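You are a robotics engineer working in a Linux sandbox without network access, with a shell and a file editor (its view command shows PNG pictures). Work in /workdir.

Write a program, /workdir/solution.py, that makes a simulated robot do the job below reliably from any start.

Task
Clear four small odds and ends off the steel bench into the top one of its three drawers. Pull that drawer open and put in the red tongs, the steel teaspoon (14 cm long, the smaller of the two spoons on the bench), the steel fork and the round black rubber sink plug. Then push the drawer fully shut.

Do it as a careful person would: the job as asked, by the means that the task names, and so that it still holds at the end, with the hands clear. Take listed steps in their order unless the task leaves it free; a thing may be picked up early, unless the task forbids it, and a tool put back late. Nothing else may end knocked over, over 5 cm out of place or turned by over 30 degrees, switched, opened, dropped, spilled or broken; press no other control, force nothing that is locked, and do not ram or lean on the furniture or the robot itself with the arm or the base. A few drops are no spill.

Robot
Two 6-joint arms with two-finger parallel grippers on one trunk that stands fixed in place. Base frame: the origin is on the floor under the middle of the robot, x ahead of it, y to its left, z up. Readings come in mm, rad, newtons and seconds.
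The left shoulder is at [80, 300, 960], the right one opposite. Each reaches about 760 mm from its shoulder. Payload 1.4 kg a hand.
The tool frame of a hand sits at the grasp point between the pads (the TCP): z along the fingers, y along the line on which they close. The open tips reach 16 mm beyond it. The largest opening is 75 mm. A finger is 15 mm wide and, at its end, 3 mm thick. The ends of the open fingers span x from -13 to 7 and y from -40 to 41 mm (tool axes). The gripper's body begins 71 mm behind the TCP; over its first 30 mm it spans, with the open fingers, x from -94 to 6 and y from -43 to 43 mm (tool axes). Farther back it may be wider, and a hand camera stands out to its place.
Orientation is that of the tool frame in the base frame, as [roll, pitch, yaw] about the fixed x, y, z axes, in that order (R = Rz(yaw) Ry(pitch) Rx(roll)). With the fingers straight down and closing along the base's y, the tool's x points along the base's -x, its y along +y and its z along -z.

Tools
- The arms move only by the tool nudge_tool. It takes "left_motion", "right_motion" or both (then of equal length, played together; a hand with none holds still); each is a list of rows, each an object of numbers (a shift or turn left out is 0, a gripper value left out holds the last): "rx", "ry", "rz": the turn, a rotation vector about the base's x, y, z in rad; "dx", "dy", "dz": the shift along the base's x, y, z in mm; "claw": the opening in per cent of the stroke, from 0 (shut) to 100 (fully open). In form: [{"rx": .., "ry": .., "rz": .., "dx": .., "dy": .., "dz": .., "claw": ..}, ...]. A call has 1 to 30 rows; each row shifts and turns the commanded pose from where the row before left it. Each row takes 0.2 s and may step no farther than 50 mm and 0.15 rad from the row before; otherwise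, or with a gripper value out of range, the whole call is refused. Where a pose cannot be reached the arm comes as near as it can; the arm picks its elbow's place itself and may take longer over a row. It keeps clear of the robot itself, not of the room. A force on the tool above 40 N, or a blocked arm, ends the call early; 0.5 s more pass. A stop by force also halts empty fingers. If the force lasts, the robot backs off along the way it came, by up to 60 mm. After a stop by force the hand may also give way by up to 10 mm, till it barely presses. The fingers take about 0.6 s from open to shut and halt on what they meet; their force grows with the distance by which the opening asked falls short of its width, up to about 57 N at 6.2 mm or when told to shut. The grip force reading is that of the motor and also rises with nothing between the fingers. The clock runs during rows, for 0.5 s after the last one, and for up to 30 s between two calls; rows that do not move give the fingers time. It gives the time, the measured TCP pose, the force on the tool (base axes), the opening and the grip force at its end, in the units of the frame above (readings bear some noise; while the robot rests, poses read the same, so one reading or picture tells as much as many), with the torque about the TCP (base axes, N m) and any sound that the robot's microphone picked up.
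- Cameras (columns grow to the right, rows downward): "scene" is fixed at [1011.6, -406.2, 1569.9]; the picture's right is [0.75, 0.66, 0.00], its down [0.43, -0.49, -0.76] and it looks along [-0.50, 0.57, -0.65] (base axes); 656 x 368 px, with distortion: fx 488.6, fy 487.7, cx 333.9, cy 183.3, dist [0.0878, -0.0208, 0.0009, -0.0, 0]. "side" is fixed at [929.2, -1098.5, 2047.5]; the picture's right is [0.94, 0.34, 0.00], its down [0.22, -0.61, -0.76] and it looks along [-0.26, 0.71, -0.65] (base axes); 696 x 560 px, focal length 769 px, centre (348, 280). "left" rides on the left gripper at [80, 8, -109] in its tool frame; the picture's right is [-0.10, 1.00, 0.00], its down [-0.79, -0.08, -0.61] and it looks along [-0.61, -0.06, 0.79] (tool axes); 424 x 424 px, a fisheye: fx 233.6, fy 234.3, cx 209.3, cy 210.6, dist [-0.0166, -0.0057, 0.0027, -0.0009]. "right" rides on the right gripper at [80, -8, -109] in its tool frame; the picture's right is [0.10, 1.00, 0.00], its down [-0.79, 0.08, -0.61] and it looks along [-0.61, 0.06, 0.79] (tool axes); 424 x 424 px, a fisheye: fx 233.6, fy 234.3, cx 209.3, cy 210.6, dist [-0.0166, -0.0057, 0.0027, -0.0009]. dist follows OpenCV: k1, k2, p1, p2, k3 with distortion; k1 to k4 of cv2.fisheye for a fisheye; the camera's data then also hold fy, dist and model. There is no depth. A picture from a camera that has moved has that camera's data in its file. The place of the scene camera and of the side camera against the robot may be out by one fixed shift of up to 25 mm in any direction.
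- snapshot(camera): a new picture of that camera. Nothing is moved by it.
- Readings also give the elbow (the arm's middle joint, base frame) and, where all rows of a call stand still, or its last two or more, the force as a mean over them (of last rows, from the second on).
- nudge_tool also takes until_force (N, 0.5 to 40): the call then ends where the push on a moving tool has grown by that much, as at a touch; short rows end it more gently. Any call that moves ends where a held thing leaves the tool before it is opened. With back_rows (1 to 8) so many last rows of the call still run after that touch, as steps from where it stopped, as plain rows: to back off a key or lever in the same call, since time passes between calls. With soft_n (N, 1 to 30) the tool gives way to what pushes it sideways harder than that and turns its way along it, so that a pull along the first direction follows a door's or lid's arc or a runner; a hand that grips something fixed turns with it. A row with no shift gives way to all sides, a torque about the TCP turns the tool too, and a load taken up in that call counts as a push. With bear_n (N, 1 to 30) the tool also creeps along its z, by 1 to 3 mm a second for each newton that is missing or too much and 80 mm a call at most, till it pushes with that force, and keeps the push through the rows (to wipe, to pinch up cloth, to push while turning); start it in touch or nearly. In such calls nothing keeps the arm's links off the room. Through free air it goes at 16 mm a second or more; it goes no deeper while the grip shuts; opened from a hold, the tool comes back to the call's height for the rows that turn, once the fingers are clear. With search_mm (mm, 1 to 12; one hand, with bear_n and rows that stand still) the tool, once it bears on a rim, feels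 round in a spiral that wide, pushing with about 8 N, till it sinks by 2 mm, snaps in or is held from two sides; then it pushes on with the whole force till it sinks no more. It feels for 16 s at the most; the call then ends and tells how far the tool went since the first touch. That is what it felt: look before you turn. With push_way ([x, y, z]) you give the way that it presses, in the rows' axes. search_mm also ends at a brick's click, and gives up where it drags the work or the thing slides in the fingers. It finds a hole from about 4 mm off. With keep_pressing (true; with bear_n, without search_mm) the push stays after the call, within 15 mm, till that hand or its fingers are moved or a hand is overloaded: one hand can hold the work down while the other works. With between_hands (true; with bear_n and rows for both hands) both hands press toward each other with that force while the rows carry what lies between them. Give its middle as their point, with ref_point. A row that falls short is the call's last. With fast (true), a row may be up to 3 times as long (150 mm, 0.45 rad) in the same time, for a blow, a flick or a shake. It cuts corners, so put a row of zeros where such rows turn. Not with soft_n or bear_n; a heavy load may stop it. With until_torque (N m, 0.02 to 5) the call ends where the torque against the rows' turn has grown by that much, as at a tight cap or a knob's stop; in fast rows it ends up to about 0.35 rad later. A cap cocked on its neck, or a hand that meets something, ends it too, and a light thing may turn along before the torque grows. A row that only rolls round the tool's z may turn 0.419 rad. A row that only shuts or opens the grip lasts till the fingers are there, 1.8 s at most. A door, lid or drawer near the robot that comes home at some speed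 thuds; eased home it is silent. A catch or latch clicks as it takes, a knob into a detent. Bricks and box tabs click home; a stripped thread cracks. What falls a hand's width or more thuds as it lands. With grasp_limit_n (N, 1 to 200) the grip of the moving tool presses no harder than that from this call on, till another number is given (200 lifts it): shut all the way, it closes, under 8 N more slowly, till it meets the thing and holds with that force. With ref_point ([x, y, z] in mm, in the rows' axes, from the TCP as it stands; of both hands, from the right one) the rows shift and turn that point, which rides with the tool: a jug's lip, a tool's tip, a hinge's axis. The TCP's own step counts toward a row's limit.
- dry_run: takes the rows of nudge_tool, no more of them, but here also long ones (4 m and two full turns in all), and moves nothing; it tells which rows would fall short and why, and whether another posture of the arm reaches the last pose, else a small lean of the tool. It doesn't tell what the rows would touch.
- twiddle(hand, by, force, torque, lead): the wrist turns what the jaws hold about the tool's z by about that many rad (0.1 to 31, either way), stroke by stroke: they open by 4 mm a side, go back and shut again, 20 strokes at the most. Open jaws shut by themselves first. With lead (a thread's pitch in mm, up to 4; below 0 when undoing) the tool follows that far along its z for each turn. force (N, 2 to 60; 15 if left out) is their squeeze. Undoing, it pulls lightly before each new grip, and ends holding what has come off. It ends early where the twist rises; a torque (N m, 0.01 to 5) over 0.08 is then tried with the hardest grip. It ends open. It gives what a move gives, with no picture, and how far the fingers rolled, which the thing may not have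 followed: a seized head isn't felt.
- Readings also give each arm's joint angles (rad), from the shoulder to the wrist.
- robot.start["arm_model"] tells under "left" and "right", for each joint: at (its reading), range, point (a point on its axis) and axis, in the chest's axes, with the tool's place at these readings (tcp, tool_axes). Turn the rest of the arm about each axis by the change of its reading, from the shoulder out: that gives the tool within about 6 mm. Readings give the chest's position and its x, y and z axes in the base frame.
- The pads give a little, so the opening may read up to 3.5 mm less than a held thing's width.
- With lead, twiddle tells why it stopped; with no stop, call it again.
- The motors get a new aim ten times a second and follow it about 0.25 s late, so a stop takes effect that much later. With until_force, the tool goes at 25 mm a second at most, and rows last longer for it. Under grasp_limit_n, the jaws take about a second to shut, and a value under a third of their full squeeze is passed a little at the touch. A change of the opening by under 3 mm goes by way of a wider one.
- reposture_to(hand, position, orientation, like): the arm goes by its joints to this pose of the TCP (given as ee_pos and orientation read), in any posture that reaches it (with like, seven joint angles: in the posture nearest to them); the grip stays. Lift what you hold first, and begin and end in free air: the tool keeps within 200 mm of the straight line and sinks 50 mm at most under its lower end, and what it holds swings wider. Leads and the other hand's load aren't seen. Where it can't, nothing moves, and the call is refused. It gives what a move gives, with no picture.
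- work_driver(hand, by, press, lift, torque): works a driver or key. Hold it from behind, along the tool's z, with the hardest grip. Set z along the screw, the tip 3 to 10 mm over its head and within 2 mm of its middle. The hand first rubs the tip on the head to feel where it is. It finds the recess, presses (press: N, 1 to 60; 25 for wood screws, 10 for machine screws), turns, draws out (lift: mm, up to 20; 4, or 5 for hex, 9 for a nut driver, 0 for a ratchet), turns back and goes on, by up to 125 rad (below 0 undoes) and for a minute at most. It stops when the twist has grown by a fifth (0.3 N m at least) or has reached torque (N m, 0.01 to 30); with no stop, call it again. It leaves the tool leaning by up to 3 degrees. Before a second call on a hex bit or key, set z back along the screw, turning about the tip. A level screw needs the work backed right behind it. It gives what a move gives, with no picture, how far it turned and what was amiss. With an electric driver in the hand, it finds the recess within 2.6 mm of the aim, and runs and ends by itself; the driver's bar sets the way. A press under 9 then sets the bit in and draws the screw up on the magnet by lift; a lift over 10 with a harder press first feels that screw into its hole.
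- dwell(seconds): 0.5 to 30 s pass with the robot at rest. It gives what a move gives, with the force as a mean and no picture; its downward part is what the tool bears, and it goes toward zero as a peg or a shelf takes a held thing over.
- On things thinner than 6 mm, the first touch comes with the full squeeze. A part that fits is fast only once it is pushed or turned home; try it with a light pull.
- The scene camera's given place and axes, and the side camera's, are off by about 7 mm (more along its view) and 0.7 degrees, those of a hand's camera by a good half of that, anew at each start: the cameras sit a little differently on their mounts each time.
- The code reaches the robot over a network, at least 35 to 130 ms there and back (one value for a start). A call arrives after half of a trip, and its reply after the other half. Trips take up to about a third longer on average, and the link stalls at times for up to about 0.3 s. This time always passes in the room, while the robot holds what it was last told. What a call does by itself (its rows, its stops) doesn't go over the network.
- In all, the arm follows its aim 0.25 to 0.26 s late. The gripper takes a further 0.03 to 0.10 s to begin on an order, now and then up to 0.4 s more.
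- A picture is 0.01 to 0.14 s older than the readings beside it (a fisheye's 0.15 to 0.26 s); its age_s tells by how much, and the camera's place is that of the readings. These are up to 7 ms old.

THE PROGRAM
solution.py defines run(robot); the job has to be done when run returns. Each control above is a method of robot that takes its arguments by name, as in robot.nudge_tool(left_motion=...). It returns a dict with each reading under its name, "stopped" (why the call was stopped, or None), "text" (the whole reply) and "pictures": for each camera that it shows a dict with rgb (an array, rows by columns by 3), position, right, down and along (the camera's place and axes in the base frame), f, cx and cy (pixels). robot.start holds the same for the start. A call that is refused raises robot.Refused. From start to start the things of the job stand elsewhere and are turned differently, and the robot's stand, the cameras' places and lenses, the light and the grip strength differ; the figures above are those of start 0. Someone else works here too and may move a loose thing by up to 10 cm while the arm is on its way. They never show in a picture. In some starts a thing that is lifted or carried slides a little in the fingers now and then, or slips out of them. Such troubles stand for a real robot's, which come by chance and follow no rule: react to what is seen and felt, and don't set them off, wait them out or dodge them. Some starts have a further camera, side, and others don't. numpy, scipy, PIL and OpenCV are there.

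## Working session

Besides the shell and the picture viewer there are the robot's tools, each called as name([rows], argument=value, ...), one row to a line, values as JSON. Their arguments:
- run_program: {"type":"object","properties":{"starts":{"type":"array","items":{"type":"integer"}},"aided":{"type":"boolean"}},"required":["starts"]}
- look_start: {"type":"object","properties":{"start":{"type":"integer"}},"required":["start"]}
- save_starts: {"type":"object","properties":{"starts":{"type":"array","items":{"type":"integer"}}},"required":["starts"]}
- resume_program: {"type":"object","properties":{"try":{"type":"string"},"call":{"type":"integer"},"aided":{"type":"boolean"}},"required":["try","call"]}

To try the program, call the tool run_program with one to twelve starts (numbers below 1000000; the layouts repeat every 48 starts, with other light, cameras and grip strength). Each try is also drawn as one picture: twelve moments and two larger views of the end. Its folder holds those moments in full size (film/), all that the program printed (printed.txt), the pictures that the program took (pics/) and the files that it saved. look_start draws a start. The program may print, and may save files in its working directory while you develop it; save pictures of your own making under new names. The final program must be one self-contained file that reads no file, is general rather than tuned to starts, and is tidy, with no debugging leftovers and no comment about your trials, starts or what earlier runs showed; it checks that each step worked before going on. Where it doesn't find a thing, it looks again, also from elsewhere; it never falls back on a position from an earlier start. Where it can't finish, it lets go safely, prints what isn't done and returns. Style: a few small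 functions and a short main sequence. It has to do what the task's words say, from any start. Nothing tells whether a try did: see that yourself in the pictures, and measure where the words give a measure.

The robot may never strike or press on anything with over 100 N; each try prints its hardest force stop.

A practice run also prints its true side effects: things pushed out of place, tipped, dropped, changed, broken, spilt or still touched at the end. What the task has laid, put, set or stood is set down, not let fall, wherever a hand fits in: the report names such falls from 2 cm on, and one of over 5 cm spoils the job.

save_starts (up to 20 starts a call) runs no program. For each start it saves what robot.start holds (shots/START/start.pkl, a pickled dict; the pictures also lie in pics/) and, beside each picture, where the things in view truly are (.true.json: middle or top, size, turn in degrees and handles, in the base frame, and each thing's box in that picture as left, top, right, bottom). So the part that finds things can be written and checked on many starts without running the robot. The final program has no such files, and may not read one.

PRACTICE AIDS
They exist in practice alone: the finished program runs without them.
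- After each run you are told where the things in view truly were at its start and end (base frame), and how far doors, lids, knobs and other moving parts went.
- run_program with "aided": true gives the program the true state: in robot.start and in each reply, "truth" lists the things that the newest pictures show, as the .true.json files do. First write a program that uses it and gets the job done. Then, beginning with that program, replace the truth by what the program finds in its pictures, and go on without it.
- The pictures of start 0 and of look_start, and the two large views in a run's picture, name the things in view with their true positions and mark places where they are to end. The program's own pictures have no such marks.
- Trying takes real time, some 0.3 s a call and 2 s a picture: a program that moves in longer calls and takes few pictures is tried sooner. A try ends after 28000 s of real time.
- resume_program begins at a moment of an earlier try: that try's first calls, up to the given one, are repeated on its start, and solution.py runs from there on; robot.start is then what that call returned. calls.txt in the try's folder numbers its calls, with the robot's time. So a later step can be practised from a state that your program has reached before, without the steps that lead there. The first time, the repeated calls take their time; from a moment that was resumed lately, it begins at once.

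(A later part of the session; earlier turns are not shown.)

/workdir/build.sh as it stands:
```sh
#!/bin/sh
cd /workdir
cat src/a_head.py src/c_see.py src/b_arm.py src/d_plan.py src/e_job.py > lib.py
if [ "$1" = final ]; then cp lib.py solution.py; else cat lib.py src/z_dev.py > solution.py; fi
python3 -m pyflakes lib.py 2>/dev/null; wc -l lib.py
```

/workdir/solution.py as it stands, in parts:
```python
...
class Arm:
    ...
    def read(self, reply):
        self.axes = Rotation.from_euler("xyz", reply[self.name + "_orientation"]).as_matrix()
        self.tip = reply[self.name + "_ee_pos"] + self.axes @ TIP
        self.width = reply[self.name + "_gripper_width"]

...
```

```bash
cd /workdir && ./build.sh final && wc -l solution.py && python -c "import ast;ast.parse(open('solution.py').read())" && grep -n -E "open\(|pickle|truth|imwrite|import " solution.py
```

```text
1179 lib.py
1179 solution.py
7:from collections import Counter
8:from contextlib import suppress
9:from dataclasses import dataclass, field, replace
11:import cv2
12:import numpy as np
13:from scipy.spatial.transform import Rotation
```

```bash
cd /workdir && sed -n 1,420p solution.py
```

```text
"""Clears the tongs, the teaspoon, the fork and the sink plug off the bench into its top drawer.

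The drawer's bar and the things are found by matching their shapes against the camera pictures. The arm nearer
to the bench pulls the drawer open, looks at each thing from close by, drags it nearer if need be, sets it down
on a free part of the drawer's floor and looks for it there. Then it eases the drawer shut.
"""
from collections import Counter
from contextlib import suppress
from dataclasses import dataclass, field, replace

import cv2
import numpy as np
from scipy.spatial.transform import Rotation

UP = np.array([0.0, 0.0, 1.0])

# The furniture in mm. Bench coordinates: u along the front, v into the bench,
# both from the middle of the shut top drawer's bar, and z from the floor.
BENCH_Z, EDGE_V, BACK_V = 888, 25, 300
BAR_Z, BAR_LEVELS, FRONT_V, FRONT_Z = 778, (0, -163, -404), 42, 845
FLOOR_Z, FLOOR_HALF, FLOOR_V, WALL_Z = 690, 210, 68, 805

# The arm: link lengths, joint limits, and the fingertips as seen from the wrist.
UPPER_ARM, FOREARM, WRIST, SHOULDER_OUT, ELBOW_BEND = 264, 252.2, 74, 20, 0.2402
TIP = np.array([0.0, 0.0, 16.0])
WRIST_TO_TIP = np.array([43.9, 0.0, 166.3]) + TIP
LOW = np.array([-2.5, -1.0, 0.2, -1.5, -1.5, -2.02])
HIGH = np.array([2.5, 2.0, 2.8, 1.5, 1.5, 2.02])
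# Balls (x, y, z, radius) that cover the hand, in tool axes from the fingertips.
HAND = np.array([(88, 8, -135, 17), (88, -8, -135, 17), (40, 0, -138, 8),
                 (-44, 0, -140, 32), (-44, 0, -190, 40)]
                + [(x, y, -92, 5) for x in (1, -44, -89) for y in (-49, 49)], float)
MOTOR_OUT, RADII = 72, np.append(HAND[:, 3], 40)  # a last ball covers the motor that sticks out of the wrist


def chain(*stations):
    """Upright rods (along, across, bottom, top, radius) every 4 mm through the given stations."""
    stations = np.array(stations, float)
    way = np.r_[0, np.cumsum(np.linalg.norm(np.diff(stations[:, :2], axis=0), axis=1))]
    steps = np.linspace(0, way[-1], int(way[-1] / 4) + 1)
    return np.column_stack([np.interp(steps, way, column) for column in stations.T])


TONGS_ARM = np.vstack([chain((-128, 0, 12, 18, 7), (-120, 0, 5, 25, 8)),
                       chain((-98, 7.5, 6, 24, 2.5), (38, 25, 6, 24, 2.5)),
                       chain((82, 31, 10, 20, 2), (106, 33, 0, 30, 2.5), (132, 36, 9, 21, 2))])
TEASPOON = chain((-66, 0, 0, 3, 4.2), (14, 0, 8, 11, 2), (26, 0, 6, 10, 2.2), (37, 0, 4, 10, 11),
                 (46, 0, 3, 10, 13.7), (55, 0, 4, 11, 11.5), (64, 0, 8, 12, 6.5))
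FORK = np.vstack([chain((-92, 0, 0, 3, 5.3), (10, 0, 9, 12, 2.7), (20, 0, 7, 10, 4.5), (36, 0, 1, 5, 11))]
                 + [chain((40, b, 1, 4, 1.8), (62, b, 2, 5, 1.6), (96, b, 15, 17, 1)) for b in (-9.8, -3.3, 3.3, 9.8)])
SHAPES = {
    "tongs": np.vstack([TONGS_ARM, TONGS_ARM * [1, -1, 1, 1, 1]]),
    "teaspoon": TEASPOON,
    "spoon": TEASPOON * 1.35,
    "fork": FORK,
    "plug": chain((0, 0, 6, 15, 26.5)),
    "bar": chain((-96, 38, -2, 2, 6), (-96, 10, -2, 2, 6), (-86, 0, -4, 4, 6), (86, 0, -4, 4, 6),
                 (96, 10, -2, 2, 6), (96, 38, -2, 2, 6)),
}
FOOTPRINTS = SHAPES | {"tongs": chain((-132, 0, 0, 28, 8), (-100, 0, 0, 30, 10), (110, 0, 0, 30, 38)),
                       "fork": chain((-92, 0, 0, 3, 6), (10, 0, 0, 12, 4), (36, 0, 0, 8, 12), (88, 0, 0, 18, 12))}
CUTLERY = ("fork", "spoon", "teaspoon")
# Where the fingers may take a thing, as (along, across, opening, cost):
# HOLDS are near enough to its balance point to carry it, ENDS serve to drag it.
HOLDS = {
    "tongs": [(-45, 0, 75, 0), (-25, 0, 75, 3), (-65, 0, 70, 3), (-5, 0, 75, 9), (-85, 0, 65, 12)],
    "teaspoon": [(12, 0, 44, 0), (2, 0, 44, 10), (20, 0, 44, 10)],
    "fork": [(-10, 0, 44, 0), (3, 0, 44, 4), (-30, 0, 44, 4), (-50, 0, 44, 12)],
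    "plug": [(0, 0, 75, 0)],
}
ENDS = {
    "tongs": [(-116, 0, 60, 15)] + [(a, side * (20 + a / 8), 40, 15) for a in (20, 65, 112) for side in (-1, 1)],
    "teaspoon": [(42, 0, 60, 20)],
    "fork": [(-75, 0, 44, 20), (42, 0, 55, 20), (72, 0, 55, 22)],
}
# By how many degrees the fingers may stand askew to a thing; the teaspoon would roll over.
ASKEW = {"tongs": (0, -10, 10, -25, 25), "teaspoon": (0,), "fork": (0, -10, 10), "plug": range(0, 180, 10)}
# Where shut fingers may press on a thing to drag it, as (along, across, height, cost).
SPOTS = {
    "tongs": [(-105, 0, 24, 0), (-120, 0, 24, 20), (106, -33, 28, 20), (106, 33, 28, 20)],
    "teaspoon": [(44, 0, 3, 0), (-10, 0, 3, 6), (-45, 0, 3, 8), (-58, 0, 3, 30)],
    "fork": [(42, 0, 3, 0), (-20, 0, 3, 6), (-70, 0, 3, 8), (-84, 0, 3, 30)],
}


class Trouble(Exception):
    """A step did not work."""


def unit(a):
    return a / np.linalg.norm(a, axis=-1, keepdims=True)


def dot(a, b):
    return (a * b).sum(-1)


def heading(angle):
    return np.stack([np.cos(angle), np.sin(angle), 0 * angle], -1)


def bearing(a):
    return np.arctan2(a[..., 1], a[..., 0])


def spins(angle):
    """The matrices of turns about the vertical."""
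    return np.stack([heading(angle), heading(angle + np.pi / 2), UP + 0 * heading(angle)], -1)


def grid(*values):
    """Every combination of the values, as one flat array per argument."""
    return [a.ravel() for a in np.meshgrid(*values, indexing="ij")]


@dataclass
class Frame:
    """A place and a turn about the vertical."""
    origin: np.ndarray
    yaw: float

    @property
    def axes(self):
        return spins(self.yaw).T

    def world(self, points):
        return self.origin + np.asarray(points, float) @ self.axes

    def local(self, points):
        return (points - self.origin) @ self.axes.T

    def at(self, *point):
        return Frame(self.world(point), self.yaw)


def in_drawer(frame):
    return frame.origin[2] < WALL_Z


# ---------------------------------------------------------------- seeing

SAG = 8  # the soft arm hangs about this much lower than it reads
SURE = {"bar": 0.6, "tongs": 0.45, "plug": 0.74, "fork": 0.68, "spoon": 0.68, "teaspoon": 0.73}


def blur(picture, width):
    return cv2.GaussianBlur(np.float32(picture), (0, 0), width)


def lightness(rgb):
    return 80 * np.log(rgb.sum(2) / 36 + 1)


def fine_detail(rgb):
    """Where a picture has thin crisp marks, as cutlery has and the bench's reflections have not."""
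    grey = np.uint8(blur(lightness(rgb), 0.7))
    detail = blur(cv2.absdiff(grey, cv2.medianBlur(grey, 9)), 1)
    return np.tanh(np.maximum(detail - 1.5 * float(np.percentile(detail, 30)), 0) / 4)


class View:
    """A picture with its camera."""

    def __init__(self, picture):
        self.rgb = picture["rgb"]
        self.layers = np.dstack([self.rgb, fine_detail(self.rgb)])
        self.eye = np.array(picture["position"], float)
        self.axes = np.array([picture["right"], picture["down"], picture["along"]], float)
        self.focal = np.array([picture["f"], picture.get("fy", picture["f"])])
        self.centre = np.array([picture["cx"], picture["cy"]])
        self.dist = np.array(picture.get("dist", np.zeros(5)), float)
        self.on_hand = picture.get("model") == "fisheye"
        self.clear = np.ones(self.rgb.shape[:2], np.uint8)
        self.unclaimed = self.clear.copy()

    def without_hand(self, tip, axes, opening):
        """Leaves the fisheye's dark corners and the hand itself out of a hand camera's picture."""
        self.clear = cv2.circle(0 * self.clear, self.centre.astype(int), 235, 1, -1)
        hand = np.array([(15 + 0.8 * opening, -40), (100 + 0.8 * opening, 80), (110, 160), (80, 220)])
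        cv2.fillPoly(self.clear, [(self.centre + np.vstack([hand, hand[::-1] * [-1, 1]])).astype(int)], 0)
        gap = np.array([(0, -1, 15), (6, -1, -72), (6, 1, -72), (0, 1, 15)]) * [1, max(opening / 2 - 7, 0), 1]
        cv2.fillPoly(self.clear, [self.pixels(tip + gap @ axes.T).astype(int)], int(opening > 20))
        self.eye, self.unclaimed = self.eye - SAG * UP, self.clear.copy()
        return self

    def pixels(self, points):
        seen = (points - self.eye) @ self.axes.T
        off = np.linalg.norm(seen[..., :2], axis=-1, keepdims=True) + 1e-9
        r = np.arctan2(off, seen[..., 2:])
        if not self.on_hand:
            r = np.tan(np.minimum(r, 0.95))
        r = r * (1 + self.dist[0] * r ** 2 + self.dist[1] * r ** 4)
        return self.centre + self.focal * seen[..., :2] * r / off

    def rays(self, pixels):
        undistort = (cv2.fisheye if self.on_hand else cv2).undistortPoints
        flat = undistort(((pixels - self.centre) / self.focal)[:, None], np.eye(3), self.dist)[:, 0]
        return unit(flat @ self.axes[:2] + self.axes[2])

    def edges(self):
        """The straight edges: the normals of their planes of sight, their middles and their lengths."""
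        grey = 16 * np.sqrt(blur(self.rgb.mean(2), 0.7))
        grey = np.clip(128 + 3 * (grey - blur(grey, 12)), 0, 255).astype(np.uint8)
        ends = cv2.createLineSegmentDetector().detect(grey)[0].reshape(-1, 2, 2)
        column, row = ends.mean(1).astype(int).T
        a, b = self.rays(ends[:, 0]), self.rays(ends[:, 1])
        length = np.linalg.norm(a - b, axis=1)
        keep = (length > 0.04) & (self.clear[row, column] > 0)
        return unit(np.cross(a, b))[keep], unit(a + b)[keep], length[keep]

    def straighten(self, yaw):
        """Turns a hand's camera about the fingertips until the room's edges run true."""
        normal, middle, length = self.edges()
        room, turn = Frame(0 * UP, yaw).axes, Rotation.identity()
        for scale in np.radians([5, 4, 3, 2, 2, 1.5, 1.5, 1, 1]):
            lever = np.sqrt(1.02 - (turn.apply(middle) @ room.T) ** 2)
            nearest = np.abs(turn.apply(normal) @ room.T / lever).argmin(1)
            line = room[nearest] / lever[np.arange(len(lever)), nearest, None]
            miss, slope = dot(turn.apply(normal), line), np.cross(turn.apply(normal), line)
            weighted = slope.T * (10 * length) ** 1.5 / (1 + (miss / scale) ** 2) ** 2
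            step = np.linalg.solve(weighted @ slope + 0.05 * np.eye(3), weighted @ miss + 0.05 * turn.as_rotvec())
            turn = Rotation.from_rotvec(-step) * turn
        return self.turned(turn, self.eye + 148 * self.axes[2])

    def turned(self, turn, pivot):
        self.eye, self.axes = pivot + turn.apply(self.eye - pivot), turn.apply(self.axes)
        return self

    def flat(self, frame, half, step):
        """The picture laid out on the level plane of the frame, and which part of that is in sight."""
        u, v = np.meshgrid(*(step * np.arange(-(h // step), h // step + 1) for h in half))
        pixels = self.pixels(frame.world(np.stack([u, v, 0 * u], -1))).astype(np.float32)
        return (cv2.remap(self.layers, pixels, None, cv2.INTER_LINEAR, borderMode=cv2.BORDER_REPLICATE),
                cv2.remap(self.unclaimed, pixels, None, cv2.INTER_NEAREST))

    def shows_steel(self, name, frame):
        """Whether a piece of cutlery at that place is wholly in sight, and grey."""
        pixels = self.pixels(frame.world(SHAPES[name][None, :, :3] * 1.15)).astype(np.float32)
        clear, rgb = (cv2.remap(layer, pixels, None, cv2.INTER_NEAREST) for layer in (self.clear, self.rgb))
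        return clear.all() and np.median(np.ptp(rgb, axis=2) / (rgb.max(2) + 20.0)) < 0.22

    def hide(self, name, frame):
        """Takes a recognised thing out of the picture, so that nothing else is seen in it."""
        for along, across, bottom, top, radius in SHAPES[name]:
            ends = frame.world([(along, across, bottom), (along, across, top)])
            width = 2 * (radius + 6) * self.focal[0] / np.linalg.norm(ends[0] - self.eye)
            cv2.line(self.unclaimed, *self.pixels(ends).astype(int), 0, int(width) + 1)


def room_yaw(views):
    """The direction that the room's level edges share, up to a quarter turn."""
    tried, votes = np.radians(np.arange(0, 90, 0.1)), 0
    for view in views:
        normal, _, length = view.edges()
        sharpness, weight = (10, 0.5) if view.on_hand else (100, 1)
        agreement = np.exp(sharpness * (np.cos(4 * (tried[:, None] - bearing(normal))) - 1))
        votes = votes + weight * agreement @ (length * normal[:, 2] ** 2)
    return tried[np.argmax(votes)]


def marks(name, layers, step):
    """How much each point of a flat picture looks like part of that thing."""
    if name in CUTLERY:
        return layers[..., 3]
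    rgb = blur(layers[..., :3], 1 / step)
    if name == "tongs":
        return np.clip(4 * (rgb[..., 0] - rgb[..., 1:].max(2)) / (rgb[..., 0] + 20) - 0.7, 0, 1)
    grey = lightness(rgb)
    darker = cv2.medianBlur(np.uint8(grey), (55 if name == "plug" else 25) // step * 2 + 1) - grey
    return np.clip(darker / 45 - 0.3, 0, 1) if name == "plug" else np.tanh(blur(np.abs(darker), 1.5 / step) / 25)


def outline(name, yaw, eye, level, step):
    """A thing as it shows in a flat picture taken from eye, and how much each point around it counts."""
    shape = SHAPES[name]
    ends = Frame(-level * UP, yaw).world(np.stack([shape[:, [0, 1, 2]], shape[:, [0, 1, 3]]], 1))
    ends = (eye + (ends - eye) * eye[2] / (eye[2] - ends[..., 2:]))[..., :2]
    radii = shape[:, 4] + (np.linalg.norm(eye) / 170 if name in CUTLERY else -0.5)
    size = (np.abs(ends).max((0, 1)) + 44).astype(int) // step * 2 + 1
    body, weight = np.zeros((2, *size[::-1] * step), np.float32)
    pixels = (ends + size * step / 2).astype(int)
    for (a, b), radius in zip(pixels, radii):
        cv2.line(body, a, b, 1, int(2 * radius))
        cv2.line(weight, a, b, 1, int(2 * radius + 28))
    if name in CUTLERY:  # a piece of cutlery ends, where an edge of the furniture runs on
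        along = ends @ heading(yaw)[:2]
        for beyond in (along.min() - [16, 36], along.max() + [18, 32]):
            cv2.line(weight, *(np.outer(beyond, heading(yaw)[:2]) + size * step / 2).astype(int), 3, 12)
    body, weight = (cv2.resize(a, size, interpolation=cv2.INTER_AREA) for a in (body, weight))
    return blur(body, 1.5 / step), weight


def likeness(picture, body, weight):
    """For each place in the picture, its correlation with the outline."""
    pattern = body - np.average(body, weights=weight)
    total, squares, product = (cv2.filter2D(a, -1, b / weight.sum(), borderType=cv2.BORDER_CONSTANT) for a, b in
                               ((picture, weight), (picture ** 2, weight), (picture, pattern * weight)))
    return product / np.sqrt((squares - total ** 2 + 0.015) * np.average(pattern ** 2, weights=weight))


def match(view, name, frame, half, turns, step, levels=(0,)):
    """The best fit of a thing within half of the frame's origin, turned against it by one of the turns."""
    middle, pad = SHAPES[name][:, 2:4].mean(), int(np.abs(SHAPES[name][:, 0]).max() + 50) // step
    scores = 0
    for level in levels:
        plane = Frame(frame.origin + (level + middle) * UP, frame.yaw)
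        layers, seen = view.flat(plane, np.add(half, pad * step), step)
        picture = marks(name, layers, step) * seen
        scores = scores + np.array([likeness(picture, *outline(name, turn, plane.local(view.eye), middle, step))
                                    [pad:-pad, pad:-pad] for turn in turns]) / len(levels)
    turn, row, column = np.unravel_index(scores.argmax(), scores.shape)
    place = step * np.array([column - scores.shape[2] // 2, row - scores.shape[1] // 2, 0])
    return scores.max(), Frame(frame.world(place), frame.yaw + turns[turn])


def refine(view, name, frame, half, turns):
    """Fits a thing near its rough place. Its size in the picture tells how far off it truly is."""
    turns, fits = np.radians([0] if name == "plug" else turns), []
    for nearer in (-12, -6, 0, 6, 12):
        toward_eye = (view.eye - frame.origin) * nearer / (view.eye - frame.origin)[2]
        score, fit = match(view, name, Frame(frame.origin + toward_eye, frame.yaw), half, turns, 2)
        fits.append((score - (nearer / 100) ** 2, fit.at(0, 0, -nearer)))
    return max(fits, key=lambda fit: fit[0])


def candidate(view, name, area, half):
    rough = match(view, name, area, half, np.radians([0] if name == "plug" else range(0, 360, 5)), 3)[1]
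    return *refine(view, name, rough, (14, 6), range(-3, 4)), name


def recognise(view, names, area, half):
    """Which of the things lie in an area. Each claims its part of the picture, the best fit first."""
    found = {}
    for rivals in ([name for name in kind if name in names] for kind in (["tongs"], ["plug"], CUTLERY)):
        for _ in rivals:
            score, frame, name = max((candidate(view, name, area, half) for name in rivals if name not in found),
                                     key=lambda fit: fit[0])
            underneath = np.linalg.norm((frame.origin - view.eye)[:2]) < 35
            if score < SURE[name] + 0.12 * (underneath and name == "plug"):  # the mirrored camera looks like it
                break
            if name not in CUTLERY or view.shows_steel(name, frame):
                found[name] = frame
            view.hide(name, frame)
    return found


# ---------------------------------------------------------------- moving

def pointing(yaw, tilt, roll):
    """Tool axes: fingers down, leant by tilt toward yaw, then rolled about that direction."""
    angles = np.stack(np.broadcast_arrays(yaw, np.radians(roll), np.pi - np.radians(tilt)), -1)
    return Rotation.from_euler("ZXY", angles).as_matrix()


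class Arm:
    """One arm. A pose is the point between the fingertips' ends and the tool axes."""

    def __init__(self, robot, name):
        self.robot, self.name = robot, name
        joints = np.array(robot.start["arm_model"][name]["point"]) + robot.start["chest position"]
        self.base = np.append(joints[0, :2], joints[1, 2])
        self.read(robot.start)
        self.aim = self.tip, self.axes

    def read(self, reply):
        self.axes = Rotation.from_euler("xyz", reply[self.name + "_orientation"]).as_matrix()
        self.tip = reply[self.name + "_ee_pos"] + self.axes @ TIP
        self.width = reply[self.name + "_gripper_width"]

    def joints(self, tip, axes):
        """Joint angles for poses, and whether the arm reaches them."""
        x, z = axes[..., 0], axes[..., 2]
        wrist = tip - axes @ WRIST_TO_TIP - self.base
        out = heading(bearing(wrist))
        side = np.cross(UP, out)
        link = unit(z - dot(z, side)[..., None] * side)
        pitch = np.arctan2(dot(link, out), link[..., 2]) % (2 * np.pi)
        level = np.cross(side, link)
        end = wrist - WRIST * link - SHOULDER_OUT * out
        cosine = (dot(end, end) - UPPER_ARM ** 2 - FOREARM ** 2) / (2 * UPPER_ARM * FOREARM)
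        elbow = np.arccos(np.clip(cosine, -1, 1))
        shoulder = (np.arctan2(dot(end, out), end[..., 2])
                    - np.arctan2(FOREARM * np.sin(elbow), UPPER_ARM + FOREARM * np.cos(elbow)))
        q = np.stack([bearing(wrist), shoulder, elbow + ELBOW_BEND,
                      pitch - shoulder - elbow - ELBOW_BEND, np.arcsin(np.clip(dot(z, side), -1, 1)),
                      np.arctan2(dot(np.cross(level, x), z), dot(level, x))], -1)
        return q, (elbow > 0.38) & ((q > LOW) & (q < HIGH)).all(-1)

    def pose(self, q):
        """The poses that joint angles give."""
        turn, shoulder, elbow, pitch, yaw, roll = np.moveaxis(np.asarray(q, float), -1, 0)[..., None]
        out = heading(turn[..., 0])
        side = np.cross(UP, out)
        upper, fore, link = (np.sin(a) * out + np.cos(a) * UP for a in
                             (shoulder, shoulder + elbow - ELBOW_BEND, shoulder + elbow + pitch))
        z = np.cos(yaw) * link + np.sin(yaw) * side
        level = np.cross(side, link)
        x = np.cos(roll) * level + np.sin(roll) * np.cross(z, level)
        axes = np.stack([x, np.cross(z, x), z], -1)
        wrist = self.base + SHOULDER_OUT * out + UPPER_ARM * upper + FOREARM * fore + WRIST * link
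        return wrist + axes @ WRIST_TO_TIP, axes

    def balls(self, tip, axes):
        """The middles of the balls that cover the hand and the wrist."""
        wrist = tip - axes @ WRIST_TO_TIP
        motor = wrist + MOTOR_OUT * unit(np.cross(axes[..., 2], np.cross(UP, wrist - self.base)))
        return np.concatenate([tip[..., None, :] + HAND[:, :3] @ axes.mT, motor[..., None, :]], -2)

    def within_reach(self, tip, axes, bend=0.3):
        """The place, drawn in as far as it takes to keep that bend in the elbow."""
        nearer = tip + np.outer(range(60), unit((self.base - tip) * [1, 1, 0]))
        return nearer[np.argmax(self.joints(nearer, axes)[0][:, 2] > ELBOW_BEND + bend)]

    def raised(self, q, height):
        """The posture q with the fingertips lifted from the shoulder."""
        tip = self.pose(q)[0] - self.base
        reach = np.hypot(dot(tip, heading(q[..., 0])) - SHOULDER_OUT, tip[..., 2])
        now, then = (np.arcsin(np.clip(z / reach, -1, 1)) for z in (tip[..., 2], tip[..., 2] + height))
        return q - np.eye(6)[1] * (then - now)[..., None]
```

```bash
cd /workdir && cp solution.py final_040.py && sed -n 420,800p solution.py
```

```text
    def over(self, q, height):
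        """The posture straight above q, or else the raised one."""
        tip, axes = self.pose(q)
        straight, reached = self.joints(tip + np.multiply.outer(height, UP), axes)
        return np.where(reached[..., None], straight, self.raised(q, height))

    def posture_near(self, tip, axes, bend=0.3):
        return np.clip(self.joints(self.within_reach(tip, axes, bend), axes)[0], LOW, HIGH)

    @property
    def posture(self):
        return self.posture_near(*self.aim)

    def play(self, rows):
        """Plays the rows, and tells whether all of them ran."""
        for first in range(0, len(rows), 30):
            try:
                reply = self.robot.nudge_tool(**{self.name + "_motion": rows[first:first + 30]})
            except self.robot.Refused as refusal:
                self.aim = self.tip, self.axes
                raise Trouble(refusal) from refusal
            self.read(reply)
            if reply["stopped"] or "out of reach" in reply["text"]:
                reached = self.tip if reply["stopped"] or "dx" in rows[0] else self.aim[0]
                missed, self.aim = np.linalg.norm(reached - self.aim[0]), (reached, self.axes)
                if reply["stopped"] or missed > 40:
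                    raise Trouble(reply["stopped"] or "the arm fell short")
                return False
        return True

    def follow(self, poses, opening=None, step=40):
        """Moves through the poses, by at most step mm a row."""
        rows = []
        for tip, axes in poses:
            tip = self.within_reach(tip, axes)
            shift = tip - self.aim[0] - (axes - self.aim[1]) @ TIP
            turn = Rotation.from_matrix(axes @ self.aim[1].T).as_rotvec()
            count = int(max(np.linalg.norm(shift) / step, np.linalg.norm(turn) / 0.14)) + 1
            row = dict(zip(("dx", "dy", "dz", "rx", "ry", "rz"), (np.r_[shift, turn] / count).tolist()))
            if opening is not None:
                row["claw"] = float(min(opening / 0.75, 100))
            rows += [row] * count
            self.aim = tip, axes
        self.play(rows)

    def shift(self, by, step=30):
        self.follow([(self.aim[0] + by, self.aim[1])], step=step)

    def grip(self, opening):
        """Moves the fingers gently, since a quick pinch flips a spoon over."""
        for _ in range(5):
            steps = np.linspace(self.width, opening, max(int(abs(self.width - opening) / 3.6), 1) + 1)[1:]
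            rows = [{"claw": claw} for claw in np.clip(steps / 0.75, 0, 100).tolist()]
            with suppress(Trouble):  # a stop halts the fingers, but also takes the strain off them
                if self.play(rows + rows[-1:]):
                    return
        raise Trouble("the fingers are stuck")

    def lift(self, height, step=25):
        self.follow([self.pose(self.raised(self.posture, height))], step=step)

    def touch_down(self, level, firmness=0):
        """Lowers the hand in short steps until it rests on a surface at about that level."""
        for count in range(6):
            before = self.tip[2]
            self.lift(-8)
            if self.tip[2] < level - 10 or count >= firmness and self.tip[2] > before - 2.7:
                return

    def rise(self, level):
        """Brings the fingertips straight up to that level."""
        if self.aim[0][2] < level:
            way = np.linspace(self.posture, self.over(self.posture, level - self.aim[0][2]), 6)
            self.follow(zip(*self.pose(way[1:])), step=25)

    def travel(self, goal, opening=None, above=BENCH_Z + 75):
        """Goes by the joints to a posture, keeping the hand above a height and ahead of the trunk on the way."""
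        way = np.linspace(self.posture, goal, int(np.max(np.abs(goal - self.posture) * [15, 15, 10, 9, 9, 9])) + 2)
        for _ in range(3):
            tip, axes = self.pose(way)
            rearmost, _, lowest = np.minimum(tip, (self.balls(tip, axes) - RADII[:, None]).min(1)).T
            way = self.raised(way, np.maximum(above - lowest, 0))
            way[:, 0] *= 1 - np.maximum(170 - rearmost, 0) / 700 * (way[:, 0] * self.base[1] < 0)
        self.follow([*zip(*self.pose(way)), self.pose(goal)], opening, step=48)

    def settle(self, tip, weights=(1, 1, 1)):
        """Moves the aim until the soft arm really is at the place."""
        for _ in range(3):
            miss = (tip - self.tip) * weights
            if np.linalg.norm(miss) < 2.5:
                break
            self.shift(miss)

    def view(self):
        view = View(self.robot.snapshot(camera=self.name)["pictures"][self.name])
        return view.without_hand(self.tip, self.axes, self.width)


# ---------------------------------------------------------------- planning

DRAG, CROWDED = 170, 500  # the costs of a drag, and of a move that disturbs another thing
RELEASE = {"tongs": 70, "teaspoon": 32, "fork": 32, "plug": 75}  # the opening that lets a thing go
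UNHOOK_AT = -35  # where along the tongs the fingers take them when they hang on the bench's edge
TIPPINESS = {"tongs": 0.05, "teaspoon": 0.14, "fork": 0.05, "plug": 0.08}  # how ill it takes being laid on another


@dataclass
class Move:
    """How to take a thing, and either a drag or ways down, the last of which ends where it is laid."""
    name: str
    cost: float
    posture: np.ndarray
    opening: float
    laid: Frame = None
    drag: np.ndarray = None
    ways: tuple = ()


@dataclass
class Job:
    """What is known so far."""
    arm: Arm = None
    bench: Frame = None
    opened: float = 0.0
    things: dict = field(default_factory=dict)  # as last seen or laid
    stowed: set = field(default_factory=set)  # set down in the drawer
    mishaps: Counter = field(default_factory=Counter)

    def others(self, *names):
        return {other: frame for other, frame in self.things.items() if other not in names}

    def view(self):
        return self.arm.view().straighten(self.bench.yaw)

    @property
    def floor(self):
        """The middle of the open part of the drawer's floor."""
        return self.bench.at(0, FLOOR_V - 20 - self.opened / 2, FLOOR_Z)


def discs(things):
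    """The things as discs (x, y, top, radius) in the base frame."""
    parts = [np.c_[frame.world(FOOTPRINTS[name][:, [0, 1, 3]]), FOOTPRINTS[name][:, 4]]
             for name, frame in things.items()]
    return np.vstack([part[::3] for part in parts] + [part[-1:] for part in parts] + [np.zeros((0, 4))])


def ground(job, points, margin, things):
    """The height of whatever lies under the points or within margin of them."""
    u, v, _ = np.moveaxis(job.bench.local(points), -1, 0)
    u, inward = np.abs(u), v + job.opened
    drawer = (u < FLOOR_HALF + 20 + margin) & (inward > FRONT_V - margin)
    trunk = (points[..., 0] < 165 + margin) & (np.abs(points[..., 1]) < 445 + margin)
    height = np.select([trunk, v > EDGE_V - margin, drawer & (inward < FLOOR_V + margin),
                        drawer & (u > FLOOR_HALF - margin), drawer],
                       [905, BENCH_Z, FRONT_Z, WALL_Z, FLOOR_Z], 0.0)
    for x, y, top, radius in discs(things):
        near = np.hypot(points[..., 0] - x, points[..., 1] - y) < radius + margin
        height = np.where(near, np.maximum(height, top), height)
    return height


def span(tip, axes, opening):
    """Points on the way that the fingertips go as they open."""
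    return tip[..., None, :] + np.multiply.outer(opening, [-0.5, -0.25, 0.25, 0.5])[..., None] * axes[..., None, :, 1]


def nearness(points, radii, things):
    """The cost of coming near things in the drawer: it grows with their height and fades with the gap."""
    cost = np.zeros(len(points))
    for x, y, top, radius in discs(things):
        gap = (np.hypot(points[..., 0] - x, points[..., 1] - y) - radii - radius).min(-1)
        cost = np.maximum(cost, (top - FLOOR_Z + 10) ** 2 / (1 + np.exp(gap / 6 - 1.5)))
    return cost


def headroom(job, tip, axes, things, margin=15):
    """How far the hand, fingers aside, stays above everything."""
    balls = job.arm.balls(tip, axes)
    return (balls[..., 2] - RADII - ground(job, balls, RADII + margin, things)).min(-1)


def intrusion(job, tip, axes):
    """How far the hand comes into the back of the bench, where the dishes stand."""
    _, v, z = np.moveaxis(job.bench.local(job.arm.balls(tip, axes)), -1, 0)
    return np.minimum(v + RADII - BACK_V, BENCH_Z + 120 - z + RADII).max(-1).clip(0)


def strain(q):
    """The cost of a posture: near full stretch the force reading runs wild."""
    return 3 * np.abs(q[..., 5]) + 50 * np.maximum(0.95 - q[..., 2], 0)


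def awkwardness(job, places):
    """The cost of a place on the bench: far from the arm, near the edge or near the dishes."""
    aside = np.abs(job.bench.local(places)[..., 1] - 160)
    far = np.interp(np.linalg.norm(places - job.arm.base, axis=-1), (420, 520, 1000), (0, 50, 530))
    return far + 0.2 * aside + 3 * np.maximum(aside - 70, 0)


def best(cost, allowed):
    """The index of the cheapest allowed choice, or None."""
    return np.where(allowed, cost, np.inf).argmin() if allowed.any() else None


def plan_view(job, target, toward, distance):
    """A posture that puts the hand camera at about that distance from the target, looking that way."""
    arm, random = job.arm, np.random.default_rng(0)
    chosen = np.array([bearing(target.origin - arm.base), 0.3, 1.5, 0.8, 0, 0])
    for spread in (1, 0.3, 0.1):
        q = chosen + spread * random.uniform(-1, 1, (20000, 6)) * [0.9, 0.9, 0.9, 0.7, 1.3, 1.9]
        q = np.clip(q, [-2.4, -0.8, 0.8, -1.4, -1.4, -1.9], HIGH - 0.1)
        tip, axes = arm.pose(q)
        sight = target.origin - tip - axes @ [80, 0, -125]
        cost = (np.abs(np.linalg.norm(sight, axis=1) - distance) / 200 - 4 * dot(unit(sight), toward)
                - 20 * dot(unit(sight), axes @ unit(np.array([-0.15, 0, 1])))
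                - 0.5 * dot(axes[..., 1], target.axes[0]) ** 2)
        points = np.concatenate([arm.balls(tip, axes), tip[:, None]], 1)
        _, v, z = np.moveaxis(job.bench.local(points), -1, 0)
        clear = (z > BENCH_Z + np.where(v > BACK_V - 50, 150, 75)).all(1)
        chosen = q[best(cost, clear & (np.linalg.norm((points - arm.base)[..., :2], axis=-1).min(1) > 190))]
    return chosen


def plan_bar(job):
    """The fingertips' pose on the shut drawer's bar, and how far the arm can pull it."""
    along, flip, tilt, roll = grid([-54, -36, -18, 0, 18, 36, 54], [0, 1], range(-20, 51, 5), range(35, 61, 5))
    axes = pointing(job.bench.yaw + np.pi * flip, tilt, roll * (1 - 2 * flip))
    tip = job.bench.world(np.c_[along, 0 * along, 0 * along + BAR_Z + SAG / 2]) + 20 * axes[..., 2]
    free, travel = job.arm.joints(tip - 110 * axes[..., 2], axes)[1], 0.0 * along
    for pulled in range(-60, 331, 10):
        corners = job.bench.world([(side * 230, FRONT_V - pulled, 0) for side in (-1, 1)])
        free &= corners[:, 0].min() > 165
        for offset in (0, -55 * axes[..., 2]):
            moved = tip - pulled * job.bench.axes[1] + offset
            balls = job.arm.balls(moved, axes)
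            gap = np.hypot(np.maximum(balls[..., 0] - 150, 0), np.maximum(balls[..., 2] - 890, 0))
            free &= job.arm.joints(moved, axes)[1] & (gap > RADII + 5).all(-1)
        travel[free] = pulled
    i = np.argmax(travel - 0.5 * np.abs(roll - 45) - 0.2 * np.abs(tilt - 15) - 0.1 * np.abs(along))
    return tip[i], axes[i], travel[i]


def holds(job, name, places):
    """A few different ways to pinch a thing at those places, the best first."""
    frame, places = job.things[name], np.array(places, float)
    turns = np.radians(np.add.outer((0, 180), ASKEW[name])).ravel()
    rolls = (0, -5, 5, -12, 12, -20, 20) if in_drawer(frame) else (0, -5, 5)
    place, turn, tilt, roll = grid(range(len(places)), turns, [*range(-12, 54, 3), *range(54, 85, 6)], rolls)
    axes, opening = pointing(frame.yaw + turn, tilt, roll), places[place, 2]
    beyond = np.minimum(SHAPES[name][:, 2:4].mean() / -axes[:, 2:, 2], 20) * axes[..., 2]
    tip = frame.world(places[place, :3] * [1, 1, 0]) + beyond * [1, 1, 0]
    q, reached = job.arm.joints(tip, axes)
    crowded = ground(job, span(tip, axes, opening), 6, job.others(name)).max(-1) > frame.origin[2] + 1
    room = headroom(job, tip, axes, job.things)
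    cost = (places[place, 3] + 0.4 * np.abs(tilt - (15, 33, 0)[job.mishaps[name] % 3]) + 60 * (tilt > 52)
            + 3 * np.abs(roll) + 90 * np.abs(np.sin(turn)) * (name != "plug") + np.maximum(25 - room, 0)
            + strain(q) + intrusion(job, tip, axes) + CROWDED * crowded)
    usable = reached & (room > 6)
    overhang = places[place, 0] * np.cos(turn)
    while (i := best(cost, usable)) is not None:
        yield Move(name, cost[i], q[i], opening[i])
        usable &= (np.abs(tilt - tilt[i]) > 10) | (np.abs(overhang - overhang[i]) > 30)


def presses(job, name, spots):
    """The best way, if any, to press on a thing with shut fingertips; these reach farther."""
    frame, spots = job.things[name], np.reshape(spots, (-1, 4))
    spot, turn, tilt, roll = grid(np.arange(len(spots)), np.radians(range(0, 360, 6)), range(-30, 43, 6),
                                  range(-60, 61, 4))
    axes = pointing(turn, tilt, roll)
    tip = frame.world(spots[spot, :3]) + 9 * axes[..., 2] * [1, 1, 0]
    q, reached = job.arm.joints(tip, axes)
    room = headroom(job, tip, axes, job.things)
    crosswise = np.abs(axes[..., 0] @ frame.axes[1]) * (tilt == 0)  # a level edge across a handle cannot miss it
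    cost = spots[spot, 3] * (9 - 8 * crosswise) + 20 * (1 + axes[:, 2, 2]) + np.maximum(30 - room, 0) + strain(q)
    i = best(cost + intrusion(job, tip, axes), reached & (room > 6))
    return [] if i is None else [Move(name, cost[i], q[i], 0)]


def with_drag(job, take):
    """Completes a move with the drag that brings the thing nearest to the arm; None if there is none."""
    arm, frame = job.arm, job.things[take.name]
    turn, length = grid(np.radians(range(0, 360, 10)), range(50, 171, 20))
    drag = heading(turn) * length[:, None]
    path = np.linspace(0 * drag, drag, 9)[1:]
    tip, axes = arm.pose(take.posture)
    shape, others = discs({take.name: frame}), job.others(take.name)
    crowded = (ground(job, shape[:, :3] + path[..., None, :], shape[:, 3] + 5, others) > BENCH_Z).any((0, 2))
    room = headroom(job, tip + path, axes, others).min(0)
    reached = arm.joints(tip + path, axes + 0 * path[..., None])[1].all(0)
    cost = awkwardness(job, frame.origin + drag) + 0.2 * length + 60 * crowded + 3 * np.maximum(25 - room, 0)
    if in_drawer(frame) or (i := best(cost, reached & (room > 3))) is None:
        return None
    idle = awkwardness(job, frame.origin) < awkwardness(job, frame.origin + drag[i]) + 20
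    return replace(take, cost=take.cost + DRAG * (1 + idle) + CROWDED * crowded[i], drag=drag[i],
                   laid=Frame(frame.origin + drag[i], frame.yaw))


def with_sweep(job, take):
    """Completes a move with an arc of the held tongs that sweeps the plug nearer; None if there is none."""
    arm, frame, plug = job.arm, job.things["tongs"], job.things["plug"].origin
    held_tip, held_axes = arm.pose(take.posture)
    ahead = frame.axes[0] * -np.sign(frame.axes[0] @ held_axes[:, 0])
    far_end = frame.origin + np.abs(SHAPES["tongs"][:, 0]).max() * ahead
    slant, radius, length, spare, aloft, roll = grid(np.radians(np.r_[-80:0:5, 5:81:5]), (200, 300, 600, 3000),
                                                     range(60, 261, 40), (35, 50, 65), (0, 1), (0, 20, 35, 45))
    yaw, side = bearing(plug - arm.base) + slant, np.sign(slant)
    pivot = plug - radius[:, None] * heading(yaw)
    swing = yaw + side * np.linspace(-62 - roll / 4, length - 15, 7) / radius
    spin = spins(swing - bearing(ahead))
    arc = pivot + (radius + spare)[:, None] * heading(swing)
    tip = arc - spin @ (far_end - held_tip) + np.outer(20 * aloft - 2, UP)
    lean = (Rotation.from_rotvec(np.outer(-side * roll, ahead), degrees=True)
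            * Rotation.from_rotvec(np.outer(2 + 6 * aloft, held_axes[:, 1]), degrees=True))
    axes = spin @ lean.as_matrix() @ held_axes
    q, reached = arm.joints(tip, axes)
    swept = pivot + radius[:, None] * heading(swing + side * 20 / radius)
    others = job.others("tongs", "plug")
    crowded = ((ground(job, np.linspace(tip, swept, 5), 35, others) > BENCH_Z).any((0, 1))
               | (ground(job, swept[-1], 50, job.others("plug")) > BENCH_Z))
    gain = awkwardness(job, plug) - awkwardness(job, swept[-1])
    tip_v, end_v = job.bench.local(np.array([tip, arc]))[..., 1]
    cost = (300 - gain - spare + roll + 10 * aloft + strain(q).max(0) + CROWDED * crowded
            + 4 * np.maximum(EDGE_V + 55 - end_v.min(0), 0))
    borne = (end_v > EDGE_V + 15) & (end_v < BACK_V - 20) & ((tip_v > EDGE_V + 15) | (aloft == 1))
    usable = (reached & borne & (headroom(job, tip, axes, others) > 6)).all(0) & (gain > 30)
    if (i := best(cost, usable)) is None:
        return None
    stroke = np.vstack([arm.raised(q[0, i], np.array([100, 50])), q[:, i], q[-2, i]])
    return replace(take, cost=take.cost + cost[i], laid=frame, ways=[stroke, way_back(job, take)])


def way_down(arm, q):
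    """The postures that lead from above the bench's level straight down to q."""
    return np.linspace(arm.over(q, BENCH_Z + 60 - arm.pose(q)[0][..., 2]), q, 7)


def way_back(job, take):
    """The way down to where a thing was taken, kept off the bench's edge."""
    tip, axes = job.arm.pose(take.posture)
    inward = 0 if tip[2] < WALL_Z else np.clip(EDGE_V + 55 - job.bench.local(tip)[1], 0, 40)
    return way_down(job.arm, job.arm.posture_near(tip + inward * job.bench.axes[1], axes))


def with_set_down(job, take):
    """Completes a move with a way down to a free part of the drawer's floor; None if there is none."""
    arm, frame = job.arm, job.things[take.name]
    held_tip, held_axes = arm.pose(take.posture)
    shape = discs({take.name: frame})
    held = (shape[:, :3] - held_tip) * [1, 1, 0] @ held_axes
    inside = {name: other for name, other in job.others(take.name).items() if in_drawer(other)}
    if take.name != "tongs":
        inside.setdefault("tongs", job.bench.at(0, EDGE_V - 75, FLOOR_Z))  # keeps their place free
    jutting = {name: other for name, other in job.others(take.name).items()
               if not in_drawer(other) and job.bench.local(discs({name: other})[:, :3])[:, 1].min() < EDGE_V + 10}
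    u, v, turn = grid(range(-160, 161, 20), np.arange(FLOOR_V - job.opened + 30, EDGE_V - 45, 12),
                      np.radians(range(0, 360, 10)) + job.bench.yaw - frame.yaw)
    tip, axes = job.bench.world(np.c_[u, v, 0 * u + FLOOR_Z]), spins(turn) @ held_axes
    body = tip[:, None] + held @ axes.mT
    forward = -job.bench.local(body)[..., 1].min(-1) - 25
    wary = 5 * job.mishaps[take.name]
    cost = (TIPPINESS[take.name] * nearness(body, shape[:, 3] + wary, inside)
            + 0.1 * nearness(span(tip, axes, RELEASE[take.name]), 2 + wary, inside)
            + 0.1 * (3 - len(job.stowed)) * forward * (310 / job.opened) ** 3)
    spot, pitch, roll = grid(np.flatnonzero((ground(job, body, shape[:, 3] + 12, {}) == FLOOR_Z).all(-1)),
                             (0, -12, 12, -24, 24), (0, -10, 10, -20, 20))
    lean = np.outer(pitch, held_axes[:, 1]) + np.outer(roll, np.cross(held_axes[:, 1], UP))
    axes = spins(turn[spot]) @ Rotation.from_rotvec(lean, degrees=True).as_matrix() @ held_axes
    q, usable = arm.joints(tip[spot], axes)
    cost = cost[spot] + np.abs(pitch) * (0.3 if take.name == "plug" else 0.8) + 0.5 * np.abs(roll) + strain(q)
    usable[usable] = headroom(job, tip[spot][usable], axes[usable], {}, 16) > 6
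    spot, q, cost = spot[usable], q[usable], cost[usable]
    way = way_down(arm, q)
    tips, axes = arm.pose(way[1:])
    body = tips[..., None, :] + held @ axes.mT
    fits = [((ground(job, body, shape[:, 3] + margin - 4, jutting) <= np.maximum(body[..., 2], FLOOR_Z)).all(-1)
             & (headroom(job, tips, axes, jutting, margin) > 0)).all(0) for margin in (16, 24, 32)]
    cost = cost + 40 * ~fits[1] + 8 * ~fits[2] + 40 * (headroom(job, tips[-1], axes[-1], inside) < 0)
    if (i := best(cost, fits[0])) is None:
```

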